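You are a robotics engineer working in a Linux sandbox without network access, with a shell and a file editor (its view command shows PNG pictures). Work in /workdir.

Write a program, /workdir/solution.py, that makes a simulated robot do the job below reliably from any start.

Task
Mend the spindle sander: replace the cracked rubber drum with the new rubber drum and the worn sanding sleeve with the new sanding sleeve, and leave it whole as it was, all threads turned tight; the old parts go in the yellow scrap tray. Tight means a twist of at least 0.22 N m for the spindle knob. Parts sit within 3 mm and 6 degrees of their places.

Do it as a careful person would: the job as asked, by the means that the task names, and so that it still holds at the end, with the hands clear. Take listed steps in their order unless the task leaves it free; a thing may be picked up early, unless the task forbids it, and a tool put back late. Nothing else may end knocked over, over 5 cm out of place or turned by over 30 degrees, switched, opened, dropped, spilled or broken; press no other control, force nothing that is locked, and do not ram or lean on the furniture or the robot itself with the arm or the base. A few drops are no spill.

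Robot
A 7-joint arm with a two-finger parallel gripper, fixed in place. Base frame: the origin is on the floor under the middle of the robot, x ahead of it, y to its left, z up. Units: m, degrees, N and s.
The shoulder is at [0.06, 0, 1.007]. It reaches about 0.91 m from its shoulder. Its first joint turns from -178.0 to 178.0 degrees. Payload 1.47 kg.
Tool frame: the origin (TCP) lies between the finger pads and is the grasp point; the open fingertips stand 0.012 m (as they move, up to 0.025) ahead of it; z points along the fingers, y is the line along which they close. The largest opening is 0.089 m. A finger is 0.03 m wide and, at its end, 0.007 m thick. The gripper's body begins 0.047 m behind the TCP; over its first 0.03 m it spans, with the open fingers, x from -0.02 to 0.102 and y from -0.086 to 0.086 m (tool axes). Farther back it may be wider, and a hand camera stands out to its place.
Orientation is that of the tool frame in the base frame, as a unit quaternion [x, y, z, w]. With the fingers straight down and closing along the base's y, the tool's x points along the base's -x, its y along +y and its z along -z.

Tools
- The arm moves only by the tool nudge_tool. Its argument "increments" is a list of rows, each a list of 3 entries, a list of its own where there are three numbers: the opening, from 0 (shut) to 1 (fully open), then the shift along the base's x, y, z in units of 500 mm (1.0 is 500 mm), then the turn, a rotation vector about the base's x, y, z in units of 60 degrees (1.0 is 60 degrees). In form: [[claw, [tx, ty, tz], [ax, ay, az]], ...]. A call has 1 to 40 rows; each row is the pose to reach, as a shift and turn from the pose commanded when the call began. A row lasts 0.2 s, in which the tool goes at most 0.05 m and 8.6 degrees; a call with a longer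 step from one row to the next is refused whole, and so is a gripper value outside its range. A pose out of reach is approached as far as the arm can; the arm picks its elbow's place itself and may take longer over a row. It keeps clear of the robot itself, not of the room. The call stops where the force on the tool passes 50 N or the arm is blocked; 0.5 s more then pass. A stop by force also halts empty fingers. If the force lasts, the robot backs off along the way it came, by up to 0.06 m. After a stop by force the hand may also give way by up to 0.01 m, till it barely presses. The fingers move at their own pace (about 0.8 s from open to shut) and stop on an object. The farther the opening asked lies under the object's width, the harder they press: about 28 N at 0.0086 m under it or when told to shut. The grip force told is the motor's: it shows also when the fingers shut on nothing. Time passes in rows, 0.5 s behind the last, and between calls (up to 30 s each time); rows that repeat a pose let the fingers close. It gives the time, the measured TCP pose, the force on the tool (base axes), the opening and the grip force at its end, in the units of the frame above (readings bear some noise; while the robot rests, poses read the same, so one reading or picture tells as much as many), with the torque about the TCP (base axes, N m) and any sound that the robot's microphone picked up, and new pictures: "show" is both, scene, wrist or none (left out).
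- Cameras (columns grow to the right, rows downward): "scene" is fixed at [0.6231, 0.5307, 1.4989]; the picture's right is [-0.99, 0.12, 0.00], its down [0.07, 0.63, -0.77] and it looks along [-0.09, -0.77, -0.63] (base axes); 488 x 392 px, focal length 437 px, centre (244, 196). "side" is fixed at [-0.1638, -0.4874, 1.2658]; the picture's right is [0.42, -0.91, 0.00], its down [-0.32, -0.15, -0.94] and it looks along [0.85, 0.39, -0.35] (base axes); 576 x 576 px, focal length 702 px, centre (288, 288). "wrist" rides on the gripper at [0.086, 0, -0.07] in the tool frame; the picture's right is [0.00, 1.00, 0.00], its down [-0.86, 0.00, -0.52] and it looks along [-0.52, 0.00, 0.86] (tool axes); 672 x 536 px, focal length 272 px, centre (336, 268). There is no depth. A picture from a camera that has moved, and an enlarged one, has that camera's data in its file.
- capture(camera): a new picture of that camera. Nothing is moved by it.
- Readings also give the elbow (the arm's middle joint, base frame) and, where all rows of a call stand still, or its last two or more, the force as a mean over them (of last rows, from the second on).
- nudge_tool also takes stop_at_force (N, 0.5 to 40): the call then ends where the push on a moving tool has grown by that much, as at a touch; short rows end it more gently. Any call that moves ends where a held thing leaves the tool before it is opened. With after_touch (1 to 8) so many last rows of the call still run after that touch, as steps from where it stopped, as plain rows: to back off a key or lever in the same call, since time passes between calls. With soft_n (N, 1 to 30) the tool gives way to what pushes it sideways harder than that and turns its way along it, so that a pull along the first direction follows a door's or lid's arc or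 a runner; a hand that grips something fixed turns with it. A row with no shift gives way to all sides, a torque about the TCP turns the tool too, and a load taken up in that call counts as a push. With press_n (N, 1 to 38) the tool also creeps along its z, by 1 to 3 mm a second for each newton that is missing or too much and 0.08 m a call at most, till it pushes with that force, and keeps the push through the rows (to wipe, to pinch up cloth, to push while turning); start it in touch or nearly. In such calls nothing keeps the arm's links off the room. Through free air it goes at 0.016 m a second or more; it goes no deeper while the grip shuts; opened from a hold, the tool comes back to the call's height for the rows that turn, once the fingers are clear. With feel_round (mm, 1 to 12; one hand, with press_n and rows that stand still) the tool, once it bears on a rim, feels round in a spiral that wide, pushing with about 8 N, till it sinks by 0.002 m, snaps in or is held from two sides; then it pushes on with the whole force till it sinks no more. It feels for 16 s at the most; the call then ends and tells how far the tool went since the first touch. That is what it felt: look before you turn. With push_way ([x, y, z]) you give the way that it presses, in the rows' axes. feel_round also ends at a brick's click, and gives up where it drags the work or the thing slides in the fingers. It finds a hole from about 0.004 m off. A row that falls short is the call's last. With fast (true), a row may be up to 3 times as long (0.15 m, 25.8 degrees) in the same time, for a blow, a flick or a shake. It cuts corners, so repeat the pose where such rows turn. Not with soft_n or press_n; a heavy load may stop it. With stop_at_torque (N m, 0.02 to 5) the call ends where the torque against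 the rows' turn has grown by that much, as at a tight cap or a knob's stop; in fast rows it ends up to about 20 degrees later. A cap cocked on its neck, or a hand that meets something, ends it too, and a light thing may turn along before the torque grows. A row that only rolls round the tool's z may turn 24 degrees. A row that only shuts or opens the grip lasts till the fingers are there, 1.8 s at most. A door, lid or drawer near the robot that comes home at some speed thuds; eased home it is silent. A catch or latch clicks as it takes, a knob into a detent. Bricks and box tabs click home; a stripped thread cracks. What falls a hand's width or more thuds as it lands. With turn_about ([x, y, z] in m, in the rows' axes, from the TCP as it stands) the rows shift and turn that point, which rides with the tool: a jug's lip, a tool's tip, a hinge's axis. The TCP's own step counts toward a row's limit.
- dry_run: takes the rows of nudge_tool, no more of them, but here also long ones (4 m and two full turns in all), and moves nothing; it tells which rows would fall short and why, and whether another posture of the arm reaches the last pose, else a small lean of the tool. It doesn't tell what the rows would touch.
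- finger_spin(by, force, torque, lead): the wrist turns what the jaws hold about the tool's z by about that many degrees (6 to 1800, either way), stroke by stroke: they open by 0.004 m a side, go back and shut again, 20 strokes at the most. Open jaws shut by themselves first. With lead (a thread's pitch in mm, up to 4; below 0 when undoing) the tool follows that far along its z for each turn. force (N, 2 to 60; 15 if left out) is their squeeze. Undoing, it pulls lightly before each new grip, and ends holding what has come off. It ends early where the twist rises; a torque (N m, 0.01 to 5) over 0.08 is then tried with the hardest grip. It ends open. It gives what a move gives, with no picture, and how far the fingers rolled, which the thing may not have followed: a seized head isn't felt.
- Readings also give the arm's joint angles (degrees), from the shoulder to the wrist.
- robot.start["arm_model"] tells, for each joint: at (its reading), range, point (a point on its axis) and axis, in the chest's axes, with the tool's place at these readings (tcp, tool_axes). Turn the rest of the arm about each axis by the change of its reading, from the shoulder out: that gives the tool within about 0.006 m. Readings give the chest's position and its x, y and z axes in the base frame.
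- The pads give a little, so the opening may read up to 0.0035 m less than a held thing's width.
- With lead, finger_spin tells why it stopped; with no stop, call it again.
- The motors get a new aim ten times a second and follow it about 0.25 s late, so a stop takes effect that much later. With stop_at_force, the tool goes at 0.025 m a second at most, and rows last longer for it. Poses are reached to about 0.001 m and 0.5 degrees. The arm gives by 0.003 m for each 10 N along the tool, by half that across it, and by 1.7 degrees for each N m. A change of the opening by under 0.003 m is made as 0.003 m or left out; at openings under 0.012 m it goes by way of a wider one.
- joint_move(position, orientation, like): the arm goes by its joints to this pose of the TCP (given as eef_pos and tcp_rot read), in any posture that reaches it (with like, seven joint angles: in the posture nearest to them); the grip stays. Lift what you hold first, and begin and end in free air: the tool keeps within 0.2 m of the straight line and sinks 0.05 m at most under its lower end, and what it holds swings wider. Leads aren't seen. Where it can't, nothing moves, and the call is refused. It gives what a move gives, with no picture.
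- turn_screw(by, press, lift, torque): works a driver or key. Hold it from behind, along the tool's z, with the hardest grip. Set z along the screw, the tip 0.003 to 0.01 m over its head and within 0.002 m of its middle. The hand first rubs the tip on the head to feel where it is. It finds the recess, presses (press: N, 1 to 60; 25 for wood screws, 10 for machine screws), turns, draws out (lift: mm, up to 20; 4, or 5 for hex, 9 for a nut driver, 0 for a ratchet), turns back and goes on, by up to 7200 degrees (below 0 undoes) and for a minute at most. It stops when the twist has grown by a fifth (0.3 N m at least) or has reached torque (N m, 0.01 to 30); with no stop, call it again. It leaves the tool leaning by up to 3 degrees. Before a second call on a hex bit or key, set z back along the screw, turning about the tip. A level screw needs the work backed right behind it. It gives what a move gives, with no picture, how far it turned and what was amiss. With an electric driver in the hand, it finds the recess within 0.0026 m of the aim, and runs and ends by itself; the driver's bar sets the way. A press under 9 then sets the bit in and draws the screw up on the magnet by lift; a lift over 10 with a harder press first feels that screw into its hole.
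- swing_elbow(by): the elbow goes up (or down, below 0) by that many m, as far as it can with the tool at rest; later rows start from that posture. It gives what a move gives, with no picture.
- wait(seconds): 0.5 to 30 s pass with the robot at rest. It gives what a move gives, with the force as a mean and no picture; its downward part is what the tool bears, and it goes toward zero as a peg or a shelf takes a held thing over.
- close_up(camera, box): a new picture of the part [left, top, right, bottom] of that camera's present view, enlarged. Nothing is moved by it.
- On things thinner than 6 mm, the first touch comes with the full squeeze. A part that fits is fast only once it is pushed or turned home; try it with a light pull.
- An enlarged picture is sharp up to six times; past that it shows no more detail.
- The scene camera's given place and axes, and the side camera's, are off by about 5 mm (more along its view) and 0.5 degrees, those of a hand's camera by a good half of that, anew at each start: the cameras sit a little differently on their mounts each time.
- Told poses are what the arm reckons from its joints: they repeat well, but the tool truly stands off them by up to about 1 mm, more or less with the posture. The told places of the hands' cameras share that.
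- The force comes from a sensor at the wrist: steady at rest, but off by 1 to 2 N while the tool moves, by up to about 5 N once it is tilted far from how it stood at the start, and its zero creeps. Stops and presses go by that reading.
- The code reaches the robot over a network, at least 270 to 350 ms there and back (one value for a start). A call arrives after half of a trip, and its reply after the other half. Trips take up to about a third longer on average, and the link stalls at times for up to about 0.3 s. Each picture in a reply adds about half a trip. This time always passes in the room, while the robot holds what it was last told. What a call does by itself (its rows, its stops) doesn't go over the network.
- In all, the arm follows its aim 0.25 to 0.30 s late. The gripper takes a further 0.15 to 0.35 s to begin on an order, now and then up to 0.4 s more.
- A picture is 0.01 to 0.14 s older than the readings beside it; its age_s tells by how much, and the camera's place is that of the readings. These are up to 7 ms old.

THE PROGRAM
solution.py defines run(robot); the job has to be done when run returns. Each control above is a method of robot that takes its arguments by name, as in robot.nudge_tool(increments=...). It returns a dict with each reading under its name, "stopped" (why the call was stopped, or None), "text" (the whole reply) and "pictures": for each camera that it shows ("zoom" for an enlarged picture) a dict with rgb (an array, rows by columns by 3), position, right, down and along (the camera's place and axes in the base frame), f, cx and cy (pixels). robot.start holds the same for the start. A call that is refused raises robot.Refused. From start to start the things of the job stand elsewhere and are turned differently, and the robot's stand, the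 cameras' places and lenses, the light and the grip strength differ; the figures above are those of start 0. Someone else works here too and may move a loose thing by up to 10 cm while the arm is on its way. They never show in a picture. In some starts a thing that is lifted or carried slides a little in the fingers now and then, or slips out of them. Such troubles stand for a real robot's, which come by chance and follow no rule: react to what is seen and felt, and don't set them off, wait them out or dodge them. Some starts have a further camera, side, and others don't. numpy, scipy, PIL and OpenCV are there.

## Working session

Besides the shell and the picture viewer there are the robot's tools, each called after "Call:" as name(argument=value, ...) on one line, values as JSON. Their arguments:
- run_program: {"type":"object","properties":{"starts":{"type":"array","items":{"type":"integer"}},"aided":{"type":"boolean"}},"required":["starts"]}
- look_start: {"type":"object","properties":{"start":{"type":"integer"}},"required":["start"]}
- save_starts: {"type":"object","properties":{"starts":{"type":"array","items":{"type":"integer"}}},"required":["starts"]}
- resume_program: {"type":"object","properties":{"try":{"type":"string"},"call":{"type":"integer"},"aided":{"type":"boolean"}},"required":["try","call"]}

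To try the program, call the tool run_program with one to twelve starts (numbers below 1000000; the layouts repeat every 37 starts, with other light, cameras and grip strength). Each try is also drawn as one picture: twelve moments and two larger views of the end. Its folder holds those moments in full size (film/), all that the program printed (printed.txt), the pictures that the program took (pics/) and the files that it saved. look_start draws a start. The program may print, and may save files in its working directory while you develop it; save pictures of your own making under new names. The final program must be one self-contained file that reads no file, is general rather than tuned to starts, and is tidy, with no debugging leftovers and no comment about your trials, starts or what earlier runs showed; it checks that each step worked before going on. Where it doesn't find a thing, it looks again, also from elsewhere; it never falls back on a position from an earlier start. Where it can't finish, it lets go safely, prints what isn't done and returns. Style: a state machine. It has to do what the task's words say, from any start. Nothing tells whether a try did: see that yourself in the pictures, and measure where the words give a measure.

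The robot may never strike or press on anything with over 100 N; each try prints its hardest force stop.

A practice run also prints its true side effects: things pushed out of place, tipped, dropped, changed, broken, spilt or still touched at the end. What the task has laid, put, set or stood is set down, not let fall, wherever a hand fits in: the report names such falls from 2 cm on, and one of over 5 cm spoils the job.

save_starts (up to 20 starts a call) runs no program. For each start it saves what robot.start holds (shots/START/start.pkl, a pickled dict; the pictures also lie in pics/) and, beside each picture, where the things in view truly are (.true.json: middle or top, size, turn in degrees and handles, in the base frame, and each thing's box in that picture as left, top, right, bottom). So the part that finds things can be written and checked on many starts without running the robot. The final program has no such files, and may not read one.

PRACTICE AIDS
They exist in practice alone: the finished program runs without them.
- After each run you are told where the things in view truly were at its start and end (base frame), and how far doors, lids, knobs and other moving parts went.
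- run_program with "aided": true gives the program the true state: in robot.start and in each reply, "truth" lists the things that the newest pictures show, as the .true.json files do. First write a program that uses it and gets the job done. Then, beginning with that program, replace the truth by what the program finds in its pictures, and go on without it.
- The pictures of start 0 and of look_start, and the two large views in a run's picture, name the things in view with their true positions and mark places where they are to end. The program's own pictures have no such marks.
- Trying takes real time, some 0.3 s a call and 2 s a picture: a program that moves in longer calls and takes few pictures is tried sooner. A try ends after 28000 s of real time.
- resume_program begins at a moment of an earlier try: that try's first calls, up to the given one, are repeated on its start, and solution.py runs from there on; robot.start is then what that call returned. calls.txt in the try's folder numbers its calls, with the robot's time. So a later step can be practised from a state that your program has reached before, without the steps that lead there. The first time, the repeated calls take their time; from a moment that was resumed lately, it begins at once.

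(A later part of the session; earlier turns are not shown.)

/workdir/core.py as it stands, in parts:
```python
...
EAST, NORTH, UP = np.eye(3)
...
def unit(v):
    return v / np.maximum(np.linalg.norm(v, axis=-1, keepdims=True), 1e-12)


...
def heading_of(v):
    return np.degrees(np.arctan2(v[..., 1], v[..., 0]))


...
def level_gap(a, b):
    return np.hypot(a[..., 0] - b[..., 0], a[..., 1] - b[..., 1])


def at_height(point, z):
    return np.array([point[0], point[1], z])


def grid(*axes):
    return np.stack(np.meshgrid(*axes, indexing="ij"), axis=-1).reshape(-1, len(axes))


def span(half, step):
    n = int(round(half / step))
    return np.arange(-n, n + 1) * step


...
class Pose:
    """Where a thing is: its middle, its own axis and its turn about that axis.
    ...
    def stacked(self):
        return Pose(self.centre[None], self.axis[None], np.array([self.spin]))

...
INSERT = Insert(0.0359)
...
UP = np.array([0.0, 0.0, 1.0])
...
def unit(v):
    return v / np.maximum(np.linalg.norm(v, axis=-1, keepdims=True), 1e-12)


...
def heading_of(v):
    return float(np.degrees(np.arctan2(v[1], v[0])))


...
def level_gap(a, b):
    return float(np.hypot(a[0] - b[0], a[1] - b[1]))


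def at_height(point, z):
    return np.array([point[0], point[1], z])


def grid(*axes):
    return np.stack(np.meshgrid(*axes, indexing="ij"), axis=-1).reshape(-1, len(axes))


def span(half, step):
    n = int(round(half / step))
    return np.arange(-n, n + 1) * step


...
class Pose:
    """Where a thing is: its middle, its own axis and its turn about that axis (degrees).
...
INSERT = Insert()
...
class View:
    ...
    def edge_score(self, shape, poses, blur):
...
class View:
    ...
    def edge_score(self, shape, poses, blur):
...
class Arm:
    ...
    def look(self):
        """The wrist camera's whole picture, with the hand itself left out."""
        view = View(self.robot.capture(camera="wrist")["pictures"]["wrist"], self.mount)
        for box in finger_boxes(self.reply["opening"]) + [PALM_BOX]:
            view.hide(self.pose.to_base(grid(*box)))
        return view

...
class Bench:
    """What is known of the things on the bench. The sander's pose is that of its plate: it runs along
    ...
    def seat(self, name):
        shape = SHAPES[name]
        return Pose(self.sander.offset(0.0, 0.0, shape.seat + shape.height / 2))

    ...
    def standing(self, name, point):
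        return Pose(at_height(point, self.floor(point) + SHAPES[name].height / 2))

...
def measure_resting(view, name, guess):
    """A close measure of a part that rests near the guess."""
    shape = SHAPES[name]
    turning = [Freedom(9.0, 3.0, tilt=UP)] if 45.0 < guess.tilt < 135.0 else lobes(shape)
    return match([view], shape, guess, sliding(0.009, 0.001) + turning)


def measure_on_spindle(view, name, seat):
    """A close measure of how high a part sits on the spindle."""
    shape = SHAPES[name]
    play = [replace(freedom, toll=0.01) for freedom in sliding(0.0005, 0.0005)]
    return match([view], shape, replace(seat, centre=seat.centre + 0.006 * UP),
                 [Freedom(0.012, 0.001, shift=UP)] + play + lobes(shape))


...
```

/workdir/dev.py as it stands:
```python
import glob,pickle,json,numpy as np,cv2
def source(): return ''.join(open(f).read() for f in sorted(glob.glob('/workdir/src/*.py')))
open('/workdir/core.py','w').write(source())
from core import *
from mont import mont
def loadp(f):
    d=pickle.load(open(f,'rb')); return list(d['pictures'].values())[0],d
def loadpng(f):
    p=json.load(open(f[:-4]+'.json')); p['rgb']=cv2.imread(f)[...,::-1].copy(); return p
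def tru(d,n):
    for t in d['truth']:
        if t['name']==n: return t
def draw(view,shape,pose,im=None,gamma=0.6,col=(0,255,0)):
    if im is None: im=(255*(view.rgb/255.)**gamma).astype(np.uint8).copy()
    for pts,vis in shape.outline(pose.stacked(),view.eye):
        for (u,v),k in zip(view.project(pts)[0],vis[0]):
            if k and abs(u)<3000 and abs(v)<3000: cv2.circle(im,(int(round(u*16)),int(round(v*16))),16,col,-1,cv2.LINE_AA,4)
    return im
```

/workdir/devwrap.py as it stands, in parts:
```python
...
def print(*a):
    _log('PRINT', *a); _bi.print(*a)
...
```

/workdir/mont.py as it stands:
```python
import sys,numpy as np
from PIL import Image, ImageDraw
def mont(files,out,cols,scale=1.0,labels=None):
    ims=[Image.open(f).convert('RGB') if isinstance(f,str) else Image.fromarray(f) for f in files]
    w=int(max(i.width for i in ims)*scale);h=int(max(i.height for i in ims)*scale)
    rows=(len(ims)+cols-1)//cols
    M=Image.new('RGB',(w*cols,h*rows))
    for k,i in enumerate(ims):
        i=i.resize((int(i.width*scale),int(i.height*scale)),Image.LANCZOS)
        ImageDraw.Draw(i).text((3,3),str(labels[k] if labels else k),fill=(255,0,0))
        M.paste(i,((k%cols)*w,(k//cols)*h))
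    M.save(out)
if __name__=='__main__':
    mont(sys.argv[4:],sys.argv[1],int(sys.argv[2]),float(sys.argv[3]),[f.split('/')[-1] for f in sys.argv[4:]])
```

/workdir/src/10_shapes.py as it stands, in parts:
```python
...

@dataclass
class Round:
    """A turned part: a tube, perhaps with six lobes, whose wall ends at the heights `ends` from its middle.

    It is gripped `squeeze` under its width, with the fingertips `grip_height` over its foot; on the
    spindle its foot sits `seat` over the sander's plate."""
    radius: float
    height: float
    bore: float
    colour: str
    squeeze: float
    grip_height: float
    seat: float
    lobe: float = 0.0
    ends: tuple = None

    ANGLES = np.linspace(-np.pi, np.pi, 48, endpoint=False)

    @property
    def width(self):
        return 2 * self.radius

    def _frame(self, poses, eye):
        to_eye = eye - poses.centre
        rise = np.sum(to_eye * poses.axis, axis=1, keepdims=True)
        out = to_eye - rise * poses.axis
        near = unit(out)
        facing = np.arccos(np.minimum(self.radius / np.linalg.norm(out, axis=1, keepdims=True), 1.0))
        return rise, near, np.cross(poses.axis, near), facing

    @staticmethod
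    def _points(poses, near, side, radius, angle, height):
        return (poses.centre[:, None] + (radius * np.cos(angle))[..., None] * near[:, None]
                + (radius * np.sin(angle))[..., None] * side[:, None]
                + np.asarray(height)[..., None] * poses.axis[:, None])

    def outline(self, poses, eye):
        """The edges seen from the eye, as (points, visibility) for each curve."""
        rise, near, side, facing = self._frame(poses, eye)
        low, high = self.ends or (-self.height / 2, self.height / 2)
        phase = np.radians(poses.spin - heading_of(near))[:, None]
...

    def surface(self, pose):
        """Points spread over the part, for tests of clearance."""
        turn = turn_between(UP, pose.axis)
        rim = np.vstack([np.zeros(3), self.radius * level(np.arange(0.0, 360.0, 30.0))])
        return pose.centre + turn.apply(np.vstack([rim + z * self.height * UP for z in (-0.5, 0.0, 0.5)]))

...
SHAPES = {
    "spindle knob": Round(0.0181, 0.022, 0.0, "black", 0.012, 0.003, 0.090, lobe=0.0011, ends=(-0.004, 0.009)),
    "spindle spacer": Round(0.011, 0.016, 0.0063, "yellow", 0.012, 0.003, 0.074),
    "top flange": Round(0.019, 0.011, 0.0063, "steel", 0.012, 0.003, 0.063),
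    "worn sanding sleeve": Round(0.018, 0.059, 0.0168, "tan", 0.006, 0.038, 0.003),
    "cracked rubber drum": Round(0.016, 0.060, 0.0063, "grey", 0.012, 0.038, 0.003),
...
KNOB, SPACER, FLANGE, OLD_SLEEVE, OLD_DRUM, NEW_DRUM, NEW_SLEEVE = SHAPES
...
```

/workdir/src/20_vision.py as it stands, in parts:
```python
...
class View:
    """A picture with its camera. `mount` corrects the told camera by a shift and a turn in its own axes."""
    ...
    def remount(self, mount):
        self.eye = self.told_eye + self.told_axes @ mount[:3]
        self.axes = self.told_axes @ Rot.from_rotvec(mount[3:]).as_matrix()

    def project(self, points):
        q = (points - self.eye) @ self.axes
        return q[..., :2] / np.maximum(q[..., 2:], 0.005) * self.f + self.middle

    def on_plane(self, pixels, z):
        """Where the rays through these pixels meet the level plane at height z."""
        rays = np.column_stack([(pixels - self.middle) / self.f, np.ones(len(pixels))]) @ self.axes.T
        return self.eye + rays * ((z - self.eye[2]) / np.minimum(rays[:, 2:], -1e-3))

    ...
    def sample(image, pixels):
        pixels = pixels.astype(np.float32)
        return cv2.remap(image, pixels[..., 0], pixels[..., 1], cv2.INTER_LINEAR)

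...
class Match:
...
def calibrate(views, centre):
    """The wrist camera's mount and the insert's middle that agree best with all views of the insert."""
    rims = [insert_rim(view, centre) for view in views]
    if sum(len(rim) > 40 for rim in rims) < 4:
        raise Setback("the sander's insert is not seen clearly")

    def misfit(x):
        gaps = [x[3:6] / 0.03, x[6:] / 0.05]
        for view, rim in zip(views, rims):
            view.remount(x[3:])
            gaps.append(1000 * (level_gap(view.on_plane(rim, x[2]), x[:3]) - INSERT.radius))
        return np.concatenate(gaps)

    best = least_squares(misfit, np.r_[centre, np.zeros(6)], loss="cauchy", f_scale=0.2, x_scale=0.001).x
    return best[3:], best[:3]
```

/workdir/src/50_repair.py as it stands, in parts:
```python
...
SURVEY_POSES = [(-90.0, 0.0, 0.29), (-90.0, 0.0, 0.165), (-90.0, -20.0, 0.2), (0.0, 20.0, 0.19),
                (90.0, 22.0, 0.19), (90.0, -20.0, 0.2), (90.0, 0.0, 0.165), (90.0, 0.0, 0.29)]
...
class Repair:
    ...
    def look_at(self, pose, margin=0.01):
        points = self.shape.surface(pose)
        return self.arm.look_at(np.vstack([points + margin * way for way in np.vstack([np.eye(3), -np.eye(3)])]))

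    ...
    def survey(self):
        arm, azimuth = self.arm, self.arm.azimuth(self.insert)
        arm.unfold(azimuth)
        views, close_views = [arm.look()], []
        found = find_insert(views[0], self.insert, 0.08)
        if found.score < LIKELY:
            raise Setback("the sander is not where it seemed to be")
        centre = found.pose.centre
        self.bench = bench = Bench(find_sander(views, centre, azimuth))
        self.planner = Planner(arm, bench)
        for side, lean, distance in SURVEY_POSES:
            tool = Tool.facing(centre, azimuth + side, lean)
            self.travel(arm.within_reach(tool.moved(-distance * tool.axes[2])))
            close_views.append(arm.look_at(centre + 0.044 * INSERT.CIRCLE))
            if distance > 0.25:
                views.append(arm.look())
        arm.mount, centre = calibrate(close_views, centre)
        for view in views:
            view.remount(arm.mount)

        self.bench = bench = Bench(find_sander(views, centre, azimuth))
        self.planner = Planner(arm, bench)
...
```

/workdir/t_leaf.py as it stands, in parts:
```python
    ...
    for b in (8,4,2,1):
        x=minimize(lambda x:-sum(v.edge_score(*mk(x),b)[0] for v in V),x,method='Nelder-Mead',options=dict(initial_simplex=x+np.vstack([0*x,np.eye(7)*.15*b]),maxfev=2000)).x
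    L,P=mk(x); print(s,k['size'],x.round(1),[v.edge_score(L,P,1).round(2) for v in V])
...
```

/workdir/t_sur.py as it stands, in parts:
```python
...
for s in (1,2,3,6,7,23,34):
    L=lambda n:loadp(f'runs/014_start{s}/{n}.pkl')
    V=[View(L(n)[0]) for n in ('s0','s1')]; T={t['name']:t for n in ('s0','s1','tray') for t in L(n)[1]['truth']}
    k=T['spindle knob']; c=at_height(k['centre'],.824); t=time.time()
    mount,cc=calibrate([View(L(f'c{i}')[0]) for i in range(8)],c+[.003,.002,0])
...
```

```bash
cd /workdir; rm src/10_vision.py; python3 t_sur.py
```

```text
1 cal [-0.38 -0.69 -0.14] [ 0.8 -2.6  1.8] [ 0.08 -0.03  0.09] 0.8s yaw -0.0 leaf 2 -20 -0.4 tray 5 s0.68 |1.1 s0.62 1.0 s0.59 |1.0 s0.49 1.2 s0.56 5.2s
2 cal [-0.17 -0.35 -0.21] [-0.4 -2.4 -0.1] [-0.23  0.14 -0.19] 0.8s yaw 0.1 leaf 1 -21 -0.2 tray 4 s0.75 |1.0 s0.67 1.1 s0.61 |1.2 s0.56 1.2 s0.64 4.7s
3 cal [0.42 0.79 0.22] [-2.3  0.8  2.1] [ 0.02  1.31 -2.57] 0.7s yaw 2.8 leaf -10 -26 2.2 tray 12 s0.77 |9.0 s0.60 9.0 s0.51 |8.4 s0.40 8.7 s0.60 4.7s
6 cal [-0.81 -0.5   1.34] [ 0.2  3.  -2.3] [ 0.31  0.22 -0.4 ] 0.7s yaw 0.5 leaf -1 -22 0.3 tray 7 s0.75 |535.0 s0.28 2.6 s0.62 |2.1 s0.56 4.8s
7 cal [ 0.21 -1.18  0.33] [ 1.3 -0.1 -2.6] [ 0.01 -0.51  0.08] 0.8s yaw -0.4 leaf 2 -19 -0.7 tray 4 s0.78 |1.0 s0.65 0.7 s0.67 |1.9 s0.43 1.1 s0.57 4.9s
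23 cal [-0.59 -1.04  0.92] [-0.6  0.2 -1.7] [ 0.12 -0.15  0.33] 0.8s yaw -0.4 leaf 5 -22 -0.6 tray 4 s0.79 |2.4 s0.49 2.1 s0.69 |13.9 s0.06 2.3 s0.62 5.2s
34 cal [ 0.09 -0.19  0.06] [-0.7 -0.4  6.4] [ 0.33  0.41 -0.78] 0.7s yaw 0.9 leaf -2 -21 0.9 tray 8 s0.79 |1.6 s0.34 2.5 s0.42 |232.3 s0.28 4.3 s0.59 4.2s
```

View /workdir/v/a.png

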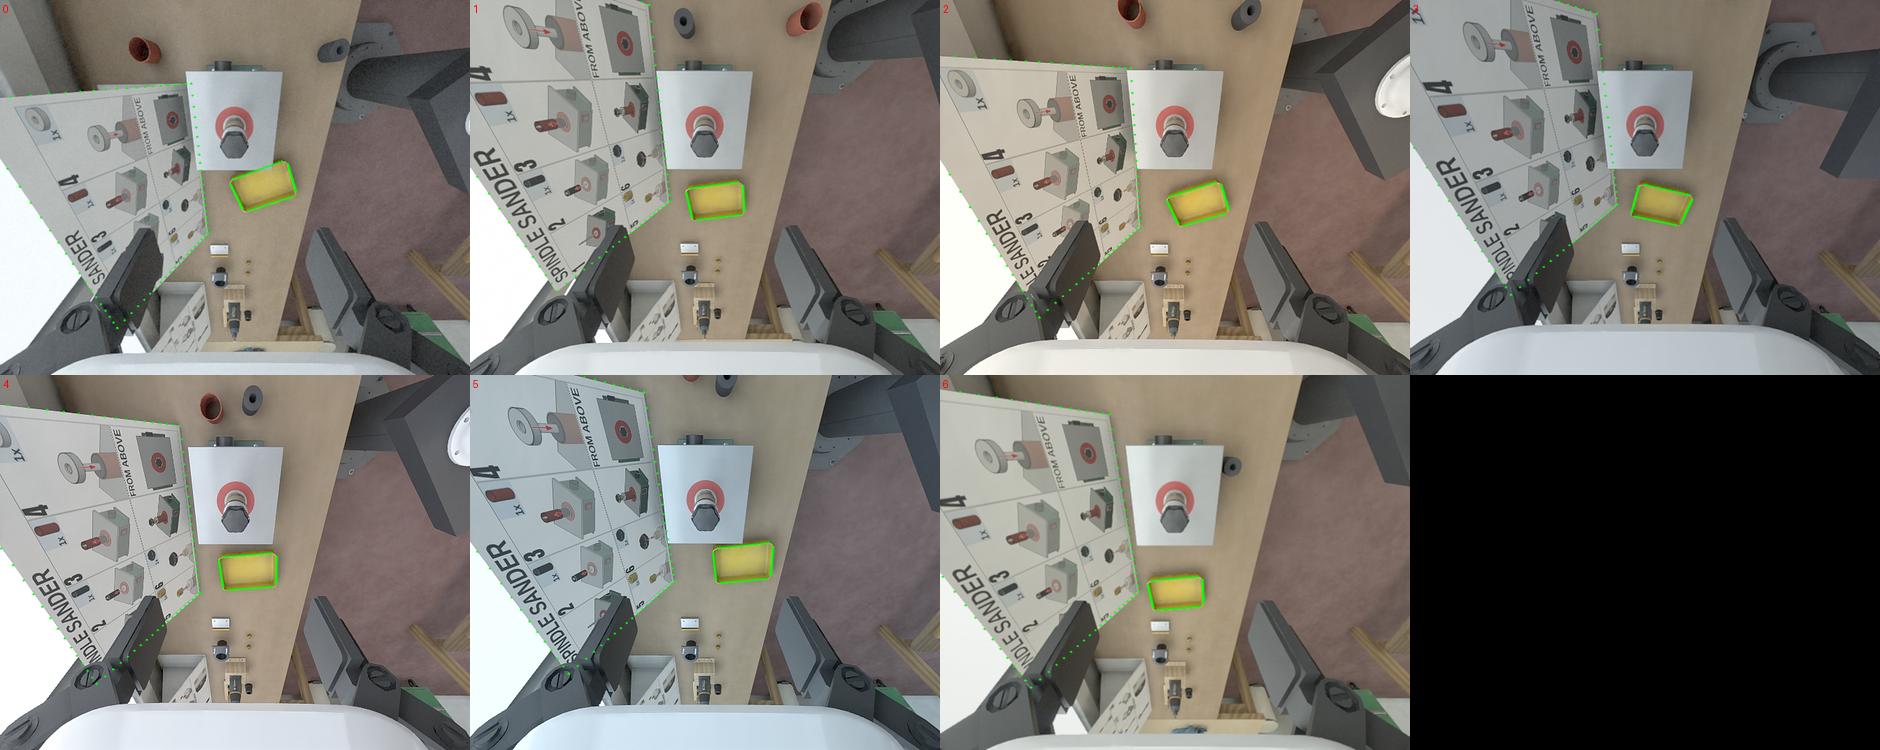

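```bash
cd /workdir; python3 - <<'E'
s=open('src/20_vision.py').read()
a=s.index('    def misfit(x):'); b=s.index('    return best[3:]')
s=s[:a]+'''    def misfit(x):
        """The mount's departure from the told one, and the rim's in mm with stray pixels damped."""
        gaps = [x[3:6] / 0.003, x[6:] / np.radians(0.3)]
        for view, rim in zip(views, rims):
            view.remount(x[3:])
            gaps.append(0.2 * np.arcsinh((level_gap(view.on_plane(rim, x[2]), x[:3]) - INSERT.radius) / 0.0002))
        return np.concatenate(gaps)

    best = least_squares(misfit, np.r_[centre, np.zeros(6)], x_scale=0.001).x
'''+s[b:]
open('src/20_vision.py','w').write(s)
s=open('src/50_repair.py').read()
s=s.replace("views, close_views = [arm.look()], []","views = [arm.look()]")
s=s.replace("        for side, lean, distance in SURVEY_POSES:","        surroundings = centre + 0.044 * INSERT.CIRCLE\n        close_views = [arm.look_at(surroundings)]\n        for side, lean, distance in SURVEY_POSES:")
s=s.replace("arm.look_at(centre + 0.044 * INSERT.CIRCLE))","arm.look_at(surroundings))")
open('src/50_repair.py','w').write(s)
E
python3 t_sur.py; cat > t_knob.py <<'E'
from dev import *
ims=[]
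for s in (1,2,3,34):
    L=lambda n:loadp(f'runs/014_start{s}/{n}.pkl')
    k=tru(L('c0')[1],'spindle knob'); c=at_height(k['centre'],.824)
    mount,cc=calibrate([View(L(f'c{i}')[0]) for i in range(8)],c)
    # rectify onto planes at several heights and overlay two opposite views
    row=[]
    for z in (.936,.933,.930,.922):
        G=grid(span(.025,.0001),span(.025,.0001)); P=np.c_[cc[:2]+G,np.full(len(G),z+cc[2]-.824)]
        I=[]
        for n in ('k0','k1'):
            v=View(L(n)[0],mount); I.append(View.sample(v.rgb,v.project(P).reshape(501,501,2)).mean(2))
        im=(255*np.clip(np.dstack([I[0],I[1],I[1]])/110,0,1)**.7).astype(np.uint8).copy()
        for r in (150,170,190): cv2.circle(im,(250,250),r,(255,255,0),1)
        row.append(im)
    ims+=row
mont(ims[:12],'v/a.png',4,.9)
E
python3 t_knob.py
```

```text
1 cal [-0.38 -0.69 -0.11] [ 0.6 -2.6  1.8] [0.08 0.02 0.01] 0.8s yaw 0.1 leaf 2 -20 -0.3 tray 5 s0.68 |1.4 s0.62 1.3 s0.59 |0.6 s0.49 0.9 s0.56 5.1s
2 cal [-0.17 -0.36 -0.21] [-0.1 -2.3 -0.1] [-0.22  0.03  0.  ] 0.8s yaw -0.2 leaf 2 -21 -0.4 tray 4 s0.74 |0.9 s0.67 0.8 s0.61 |0.4 s0.56 0.4 s0.64 4.9s
3 cal [0.43 0.78 0.52] [1.6 0.9 1.9] [ 0.03 -0.11 -0.12] 0.7s yaw -0.0 leaf -0 -21 -0.8 tray 3 s0.76 |1.3 s0.60 1.0 s0.51 |0.9 s0.40 0.4 s0.60 4.9s
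6 cal [-0.76 -0.45  1.26] [ 1.   2.7 -2.3] [ 0.25 -0.03 -0.05] 0.7s yaw 0.1 leaf 1 -22 -0.2 tray 5 s0.75 |243.6 s0.33 1.0 s0.62 |1.9 s0.56 5.2s
7 cal [ 0.21 -1.18  0.33] [ 0.8 -0.1 -2.6] [ 0.01 -0.34 -0.19] 0.7s yaw -0.1 leaf 1 -19 -0.3 tray 4 s0.78 |1.1 s0.65 0.9 s0.67 |1.3 s0.43 0.9 s0.57 4.7s
23 cal [-0.58 -1.04  0.92] [-1.1  0.2 -1.7] [0.11 0.02 0.05] 0.7s yaw -0.1 leaf 4 -22 -0.3 tray 4 s0.79 |1.4 s0.49 1.1 s0.69 |13.5 s0.06 1.2 s0.62 5.1s
34 cal [ 0.1  -0.18  0.06] [ 0.5 -0.4  6.3] [ 0.31 -0.03 -0.06] 0.7s yaw 0.1 leaf 2 -20 -0.0 tray 13 s0.71 |0.4 s0.34 0.7 s0.42 |232.3 s0.28 2.1 s0.59 5.0s
```

View /workdir/v/a.png

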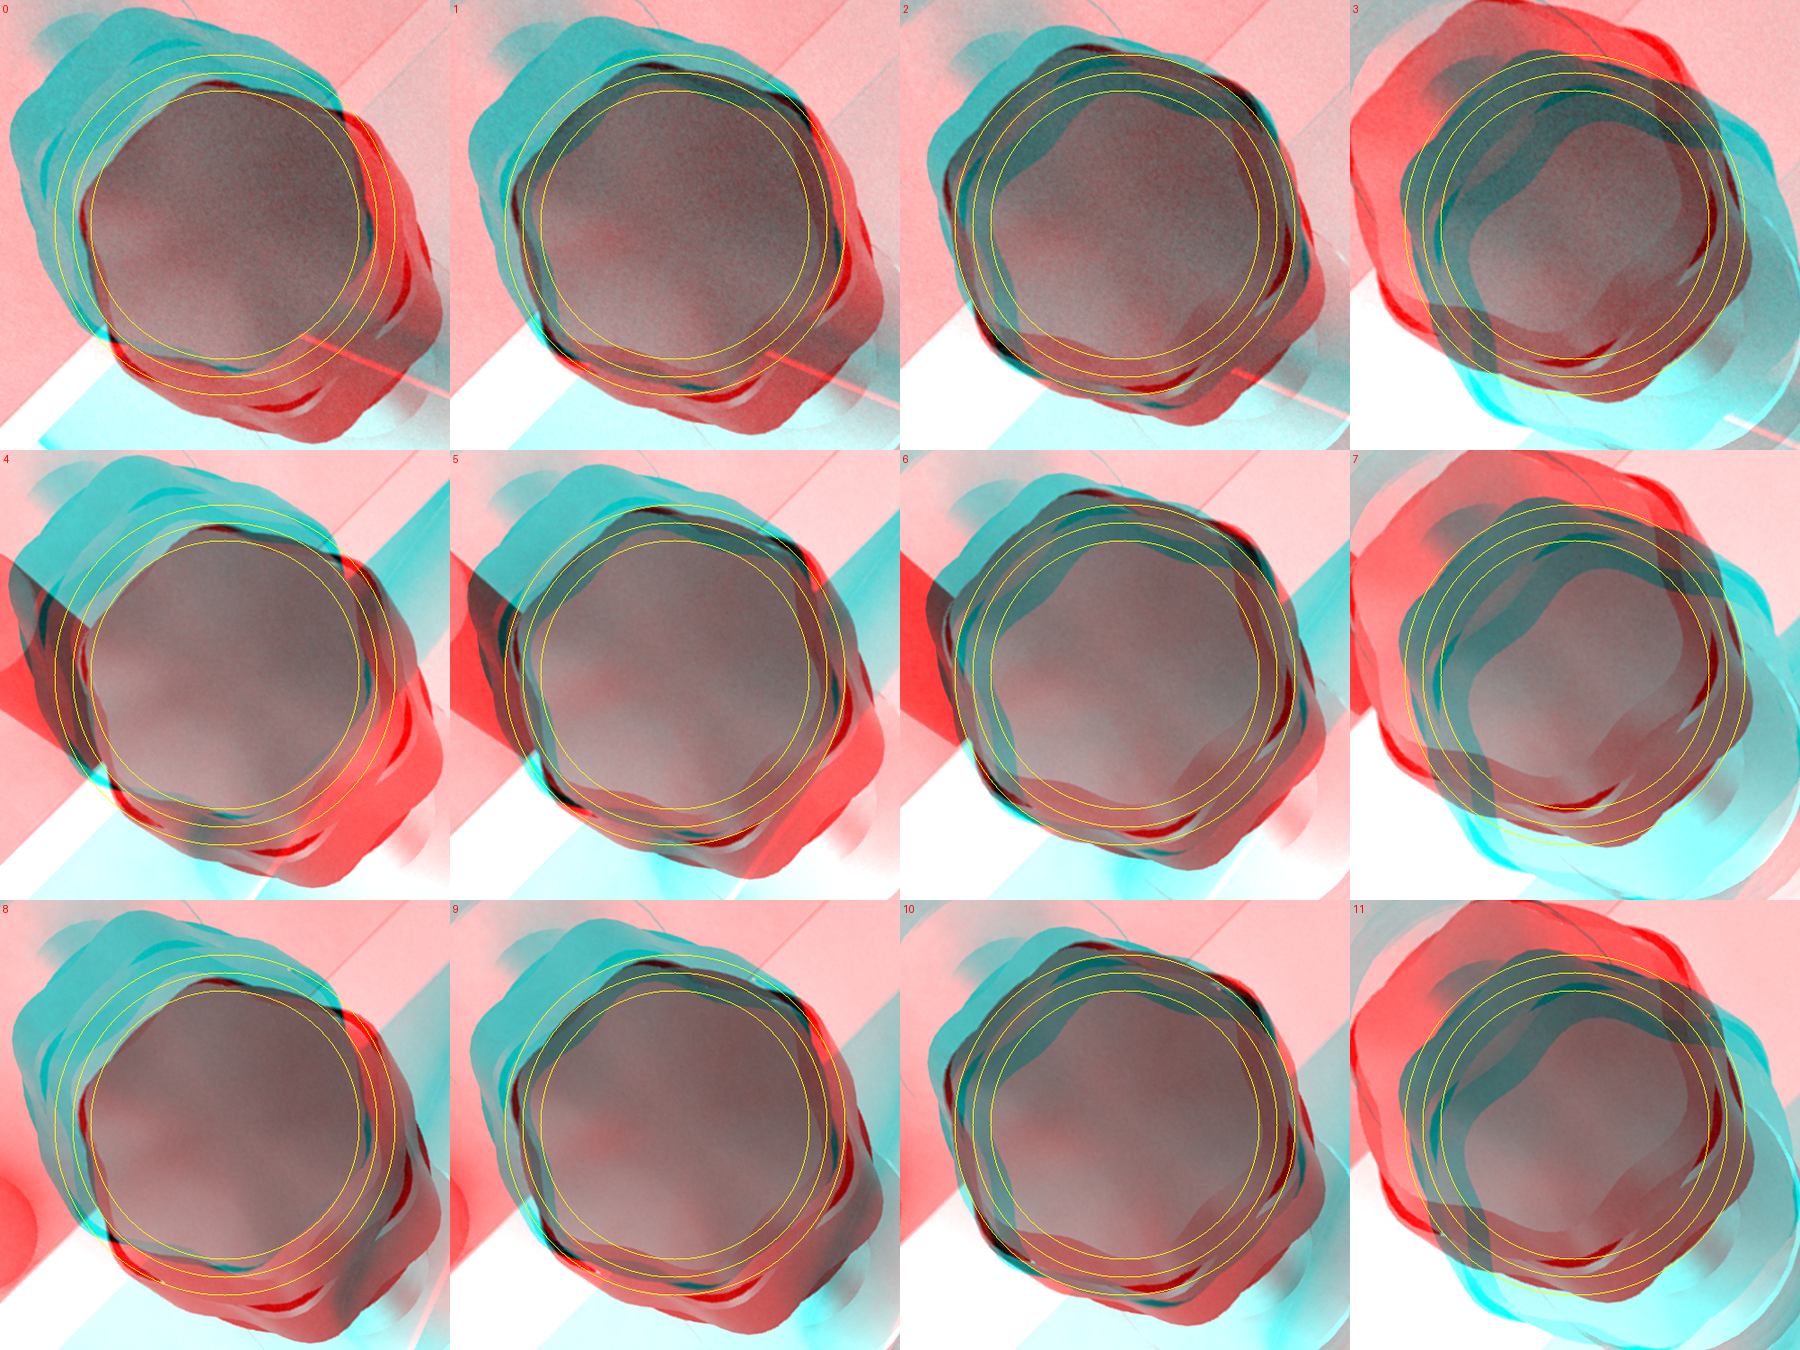

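```bash
cd /workdir; python3 - <<'E'
s=open('src/10_shapes.py').read()
a=s.index('@dataclass\nclass Round:'); b=s.index('    def surface(self, pose):')
s=s[:a]+'''@dataclass
class Round:
    """A turned part: a tube, or a knob with six lobes whose edges are the `rings` (radius, height).

    It is gripped `squeeze` under its width, with the fingertips `grip_height` over its foot; on the
    spindle its foot sits `seat` over the sander's plate."""
    radius: float
    height: float
    bore: float
    colour: str
    squeeze: float
    grip_height: float
    seat: float
    lobe: float = 0.0
    rings: tuple = None

    ANGLES = np.linspace(-np.pi, np.pi, 48, endpoint=False)

    def __post_init__(self):
        self.width = 2 * self.radius
        self.rings = self.rings or ((self.radius, -self.height / 2), (self.radius, self.height / 2))

    def _frame(self, poses, eye):
        to_eye = eye - poses.centre
        rise = np.sum(to_eye * poses.axis, axis=1, keepdims=True)
        out = to_eye - rise * poses.axis
        near = unit(out)
        facing = np.arccos(np.minimum(self.radius / np.linalg.norm(out, axis=1, keepdims=True), 1.0))
        return rise, near, np.cross(poses.axis, near), facing

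    @staticmethod
    def _points(poses, near, side, radius, angle, height):
        return (poses.centre[:, None] + (radius * np.cos(angle))[..., None] * near[:, None]
                + (radius * np.sin(angle))[..., None] * side[:, None]
                + np.asarray(height)[..., None] * poses.axis[:, None])

    def outline(self, poses, eye):
        """The edges seen from the eye, as (points, visibility) for each curve."""
        rise, near, side, facing = self._frame(poses, eye)
        low, high = self.rings[0][1], self.rings[-1][1]
        waves = self.lobe * np.cos(6 * (self.ANGLES - np.radians(poses.spin - heading_of(near))[:, None]))
        curves = []
        for radius, height in self.rings:
            shown = (rise < low) if height == low else (rise > high) & (height == high)
            curves.append((self._points(poses, near, side, radius + waves, self.ANGLES, height),
                           shown | (abs(self.ANGLES) < facing)))
            if self.bore and shown.any():
                angles = self.ANGLES[::1 if self.bore > 0.01 else 2]
                curves.append((self._points(poses, near, side, self.bore, angles, height),
                               shown & np.ones(len(angles), bool)))
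        if not self.lobe:
            heights = np.linspace(low, high, 2 + max(2, int((high - low) / 0.003)))[1:-1]
            for sign in (-1, 1):
                curves.append((self._points(poses, near, side, self.radius, sign * facing, heights),
                               (facing > 0.2) & np.ones(len(heights), bool)))
        return curves

    def patches(self, poses, eye):
        """Points of the surface that faces the eye, with the colour due there."""
        rise, near, side, facing = self._frame(poses, eye)
        low, high = self.rings[0][1], self.rings[-1][1]
        if self.height > 0.03:
            share, height = grid(np.linspace(-0.7, 0.7, 4), np.linspace(low, high, 7)[1:-1]).T
            points = self._points(poses, near, side, 0.9 * self.radius, share * facing, height)
        else:
            points = self._points(poses, near, side, 0.35 * self.bore + 0.65 * self.radius,
                                  self.ANGLES[::3], np.where(rise > 0, high, low))
        return [(points, self.colour)]

'''+s[b:]
s=s.replace('''0.090, lobe=0.0011, ends=(-0.004, 0.009)),''','''0.090, lobe=0.0008,
                          rings=((0.0182, -0.003), (0.0182, 0.006), (0.0158, 0.011))),''')
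open('src/10_shapes.py','w').write(s)
E
cat > t_knob.py <<'E'
from dev import *
from scipy.optimize import minimize
import copy
D=[];D2=[]
for s in (1,2,3,6,7,23,34):
    L=lambda n:loadp(f'runs/014_start{s}/{n}.pkl')
    k=tru(L('c0')[1],'spindle knob'); c=at_height(k['centre'],.824)
    mount,cc=calibrate([View(L(f'c{i}')[0]) for i in range(8)],c); b=Bench(Pose(cc,spin=k['yaw']))
    for n in ('k0','k1'):
        v=View(L(n)[0],mount); m=measure_on_spindle(v,KNOB,b.seat(KNOB)); print(s,round(m.score,2),((m.pose.centre-b.seat(KNOB).centre)*1000).round(1),round((m.pose.spin-k['yaw']+30)%60-30,1))
        D.append((v,Pose(at_height(cc,.925),UP,k['yaw'])))
    for n,nm in (('d2',NEW_DRUM),('e2',NEW_SLEEVE)):
        p,d=L(n); t=tru(d,nm)
        if not t: continue
        v=View(p,mount); g=b.standing(nm,np.array(t['centre'])); m=measure_resting(v,nm,g); print('      ',nm,round(m.score,2),((m.pose.centre-g.centre)*1000).round(1)); D2.append((nm,v,m.pose))
def mk(x):
    x=x/1000; return replace(SHAPES[KNOB],lobe=x[0],rings=((x[1],x[2]),(x[3],x[4]),(x[5],x[6])))
x=np.array([.8,18.2,-3,18.2,6,15.8,11])
for b in (4,2,1):
    x=minimize(lambda x:-np.mean([v.edge_score(mk(x),p.stacked(),b)[0] for v,p in D]),x,method='Nelder-Mead',options=dict(initial_simplex=x+np.vstack([0*x,np.eye(7)*.15*b]),maxfev=600)).x
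    print(x.round(2),np.mean([v.edge_score(mk(x),p.stacked(),b)[0] for v,p in D]))
mont([draw(v,mk(x),p) for v,p in D[:4]]+[draw(v,SHAPES[n],p) for n,v,p in D2[:4]],'v/a.png',4,.7)
E
python3 t_knob.py
```

```text
1 0.32 [-1.2 -1.2  1.2] -29.6
1 0.31 [ 0.8  0.5 -0.2] 29.1
       new rubber drum 0.39 [0.  0.1 0. ]
       new sanding sleeve 0.44 [-0.2 -0.1  0. ]
2 0.35 [-1.2 -0.7  0.6] 29.2
2 0.37 [0.4 0.8 0.2] 28.9
       new rubber drum 0.41 [-0.4 -0.4  0. ]
       new sanding sleeve 0.47 [-0.3 -0.2  0. ]
3 0.34 [-0.7 -0.5  0. ] 29.0
3 0.33 [1.1 0.9 0.4] 29.4
       new rubber drum 0.27 [1.2 0.8 0. ]
       new sanding sleeve 0.47 [1.6 0.7 0. ]
6 0.35 [ 0.2 -1.1  0.6] 29.5
6 0.36 [0.4 1.3 0.5] 29.7
       new rubber drum 0.39 [-0.  -0.4  0. ]
       new sanding sleeve 0.47 [ 0.1 -0.2  0. ]
7 0.34 [-0.   0.  -1.4] 30.0
7 0.35 [ 0.2  0.2 -1.1] -29.9
       new rubber drum 0.42 [ 0.  -0.8  0. ]
       new sanding sleeve 0.48 [ 0.4 -0.5  0. ]
23 0.34 [-0.4 -0.4 -0.4] 28.9
23 0.29 [1.3 1.2 0.5] 29.7
       new rubber drum 0.35 [-0.8  0.2  0. ]
       new sanding sleeve 0.46 [-0.2 -0.2  0. ]
34 0.35 [ 0.6 -0.7 -0.1] 29.8
34 0.34 [-0.9  1.   0.3] 29.3
       new rubber drum 0.41 [-0.3  0.4  0. ]
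       new sanding sleeve 0.49 [-0.1  0.   0. ]
[-0.99 18.27 -4.18 19.46  8.77 16.15 10.26] 0.7906307788896428
[-1.01 18.95 -2.98 19.53  8.42 16.06  9.94] 0.5671870434573227
[-1.06 18.88 -3.04 19.85  9.09 16.03  9.85] 0.4395051433602607
```

View /workdir/v/a.png

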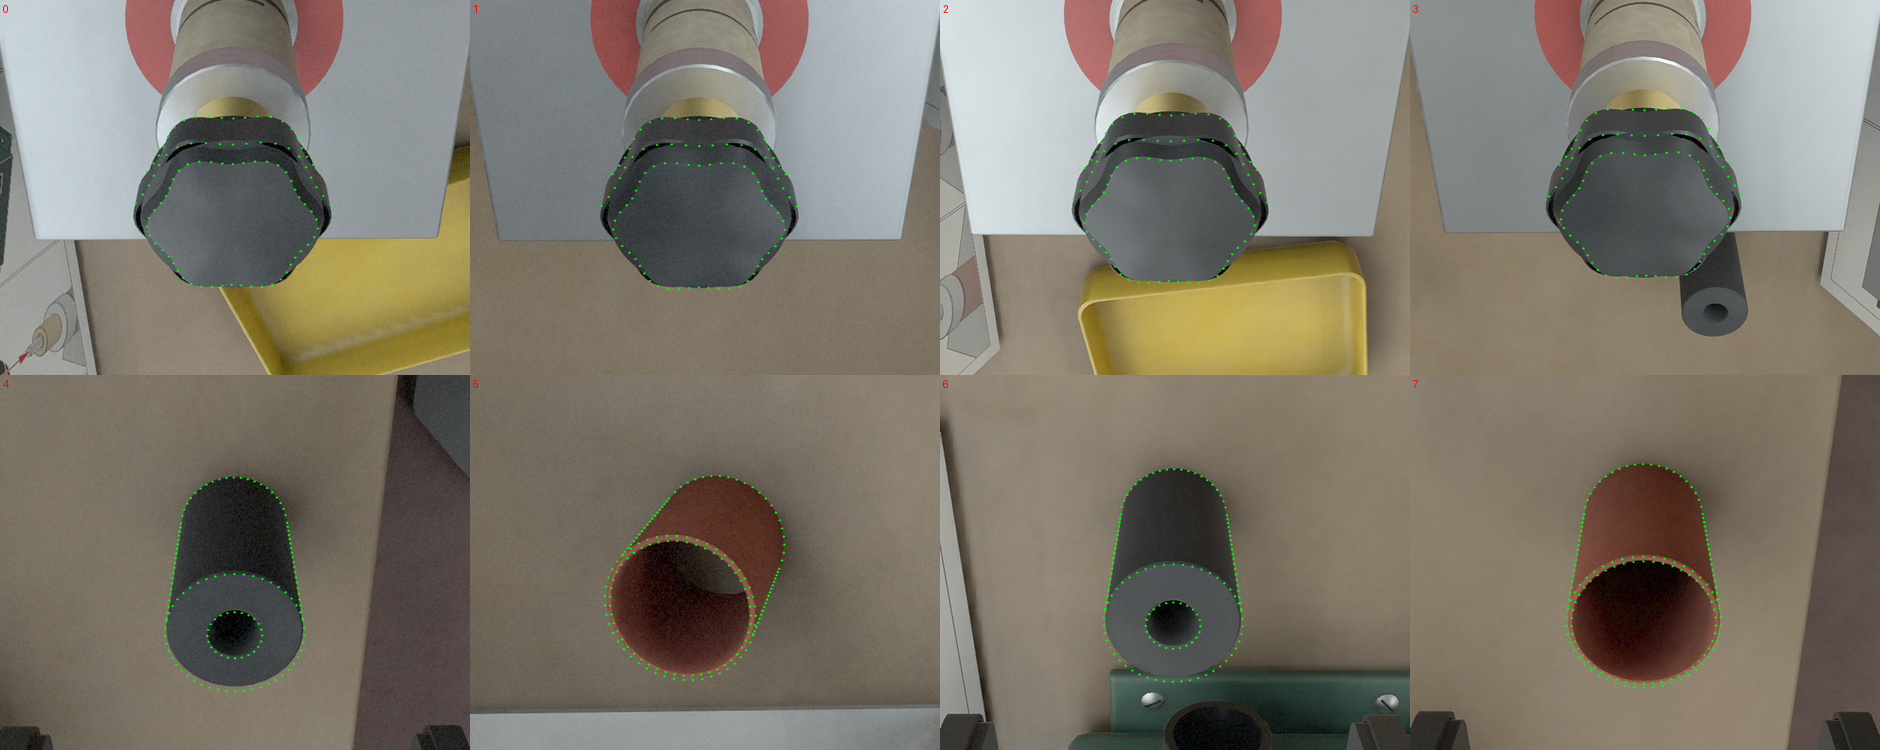

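```bash
cd /workdir; cat > t_dim.py <<'E'
from dev import *
from scipy.optimize import minimize
for s in (1,2,3,6,7,23,34):
    L=lambda n:loadp(f'runs/014_start{s}/{n}.pkl')
    k=tru(L('c0')[1],'spindle knob'); c=at_height(k['centre'],.824)
    mount,cc=calibrate([View(L(f'c{i}')[0]) for i in range(8)],c); b=Bench(Pose(cc,spin=k['yaw']))
    o=f'{s} z {cc[2]*1000:.1f}'
    for n,nm in (('d2',NEW_DRUM),('e2',NEW_SLEEVE)):
        p,d=L(n); t=tru(d,nm)
        v=View(p,mount); g=b.standing(nm,np.array(t['centre'])); m=measure_resting(v,nm,g); S=SHAPES[nm]
        def mk(x):
            x=x/1000; return replace(S,radius=x[2],height=x[3],bore=x[4],rings=None),Pose(np.r_[m.pose.centre[:2]+x[:2],b.top+x[3]/2]).stacked()
        x=np.array([0,0,S.radius-.0003,S.height,S.bore-.0005*(nm==NEW_SLEEVE)])*1000
        for bl in (4,2,1) if nm==NEW_DRUM else (2,1):
            x=minimize(lambda x:-v.edge_score(*mk(x),bl)[0],x,method='Nelder-Mead',options=dict(initial_simplex=x+np.vstack([0*x,np.eye(5)*.15*bl]),maxfev=800)).x
        o+=f' | {x.round(2)} {v.edge_score(*mk(x),.5)[0]:.2f}'
    print(o)
E
python3 t_dim.py
```

```text
1 z 823.9 | [-0.37 -0.3  15.74 59.01  6.49] 0.69 | [-0.28 -0.15 17.73 58.73 16.54] 0.71
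2 z 823.8 | [-0.39 -0.36 15.7  59.03  6.4 ] 0.73 | [-0.38 -0.38 17.65 58.88 16.51] 0.74
3 z 824.5 | [-0.3  -0.37 15.73 59.1   6.44] 0.75 | [-0.32 -0.37 17.7  58.77 16.53] 0.74
6 z 825.3 | [ 0.14 -0.45 15.69 58.87  6.43] 0.74 | [ 0.08 -0.4  17.68 58.55 16.51] 0.75
7 z 824.3 | [-0.52 -0.35 15.64 60.02  6.14] 0.64 | [-0.35 -0.38 17.66 58.75 16.51] 0.75
23 z 824.9 | [-0.15 -0.49 15.64 59.03  5.48] 0.78 | [-0.3  -0.49 17.63 58.95 16.45] 0.73
34 z 824.1 | [ 0.26 -0.36 15.74 58.78  6.4 ] 0.73 | [ 0.37 -0.35 17.64 58.73 16.47] 0.76
```

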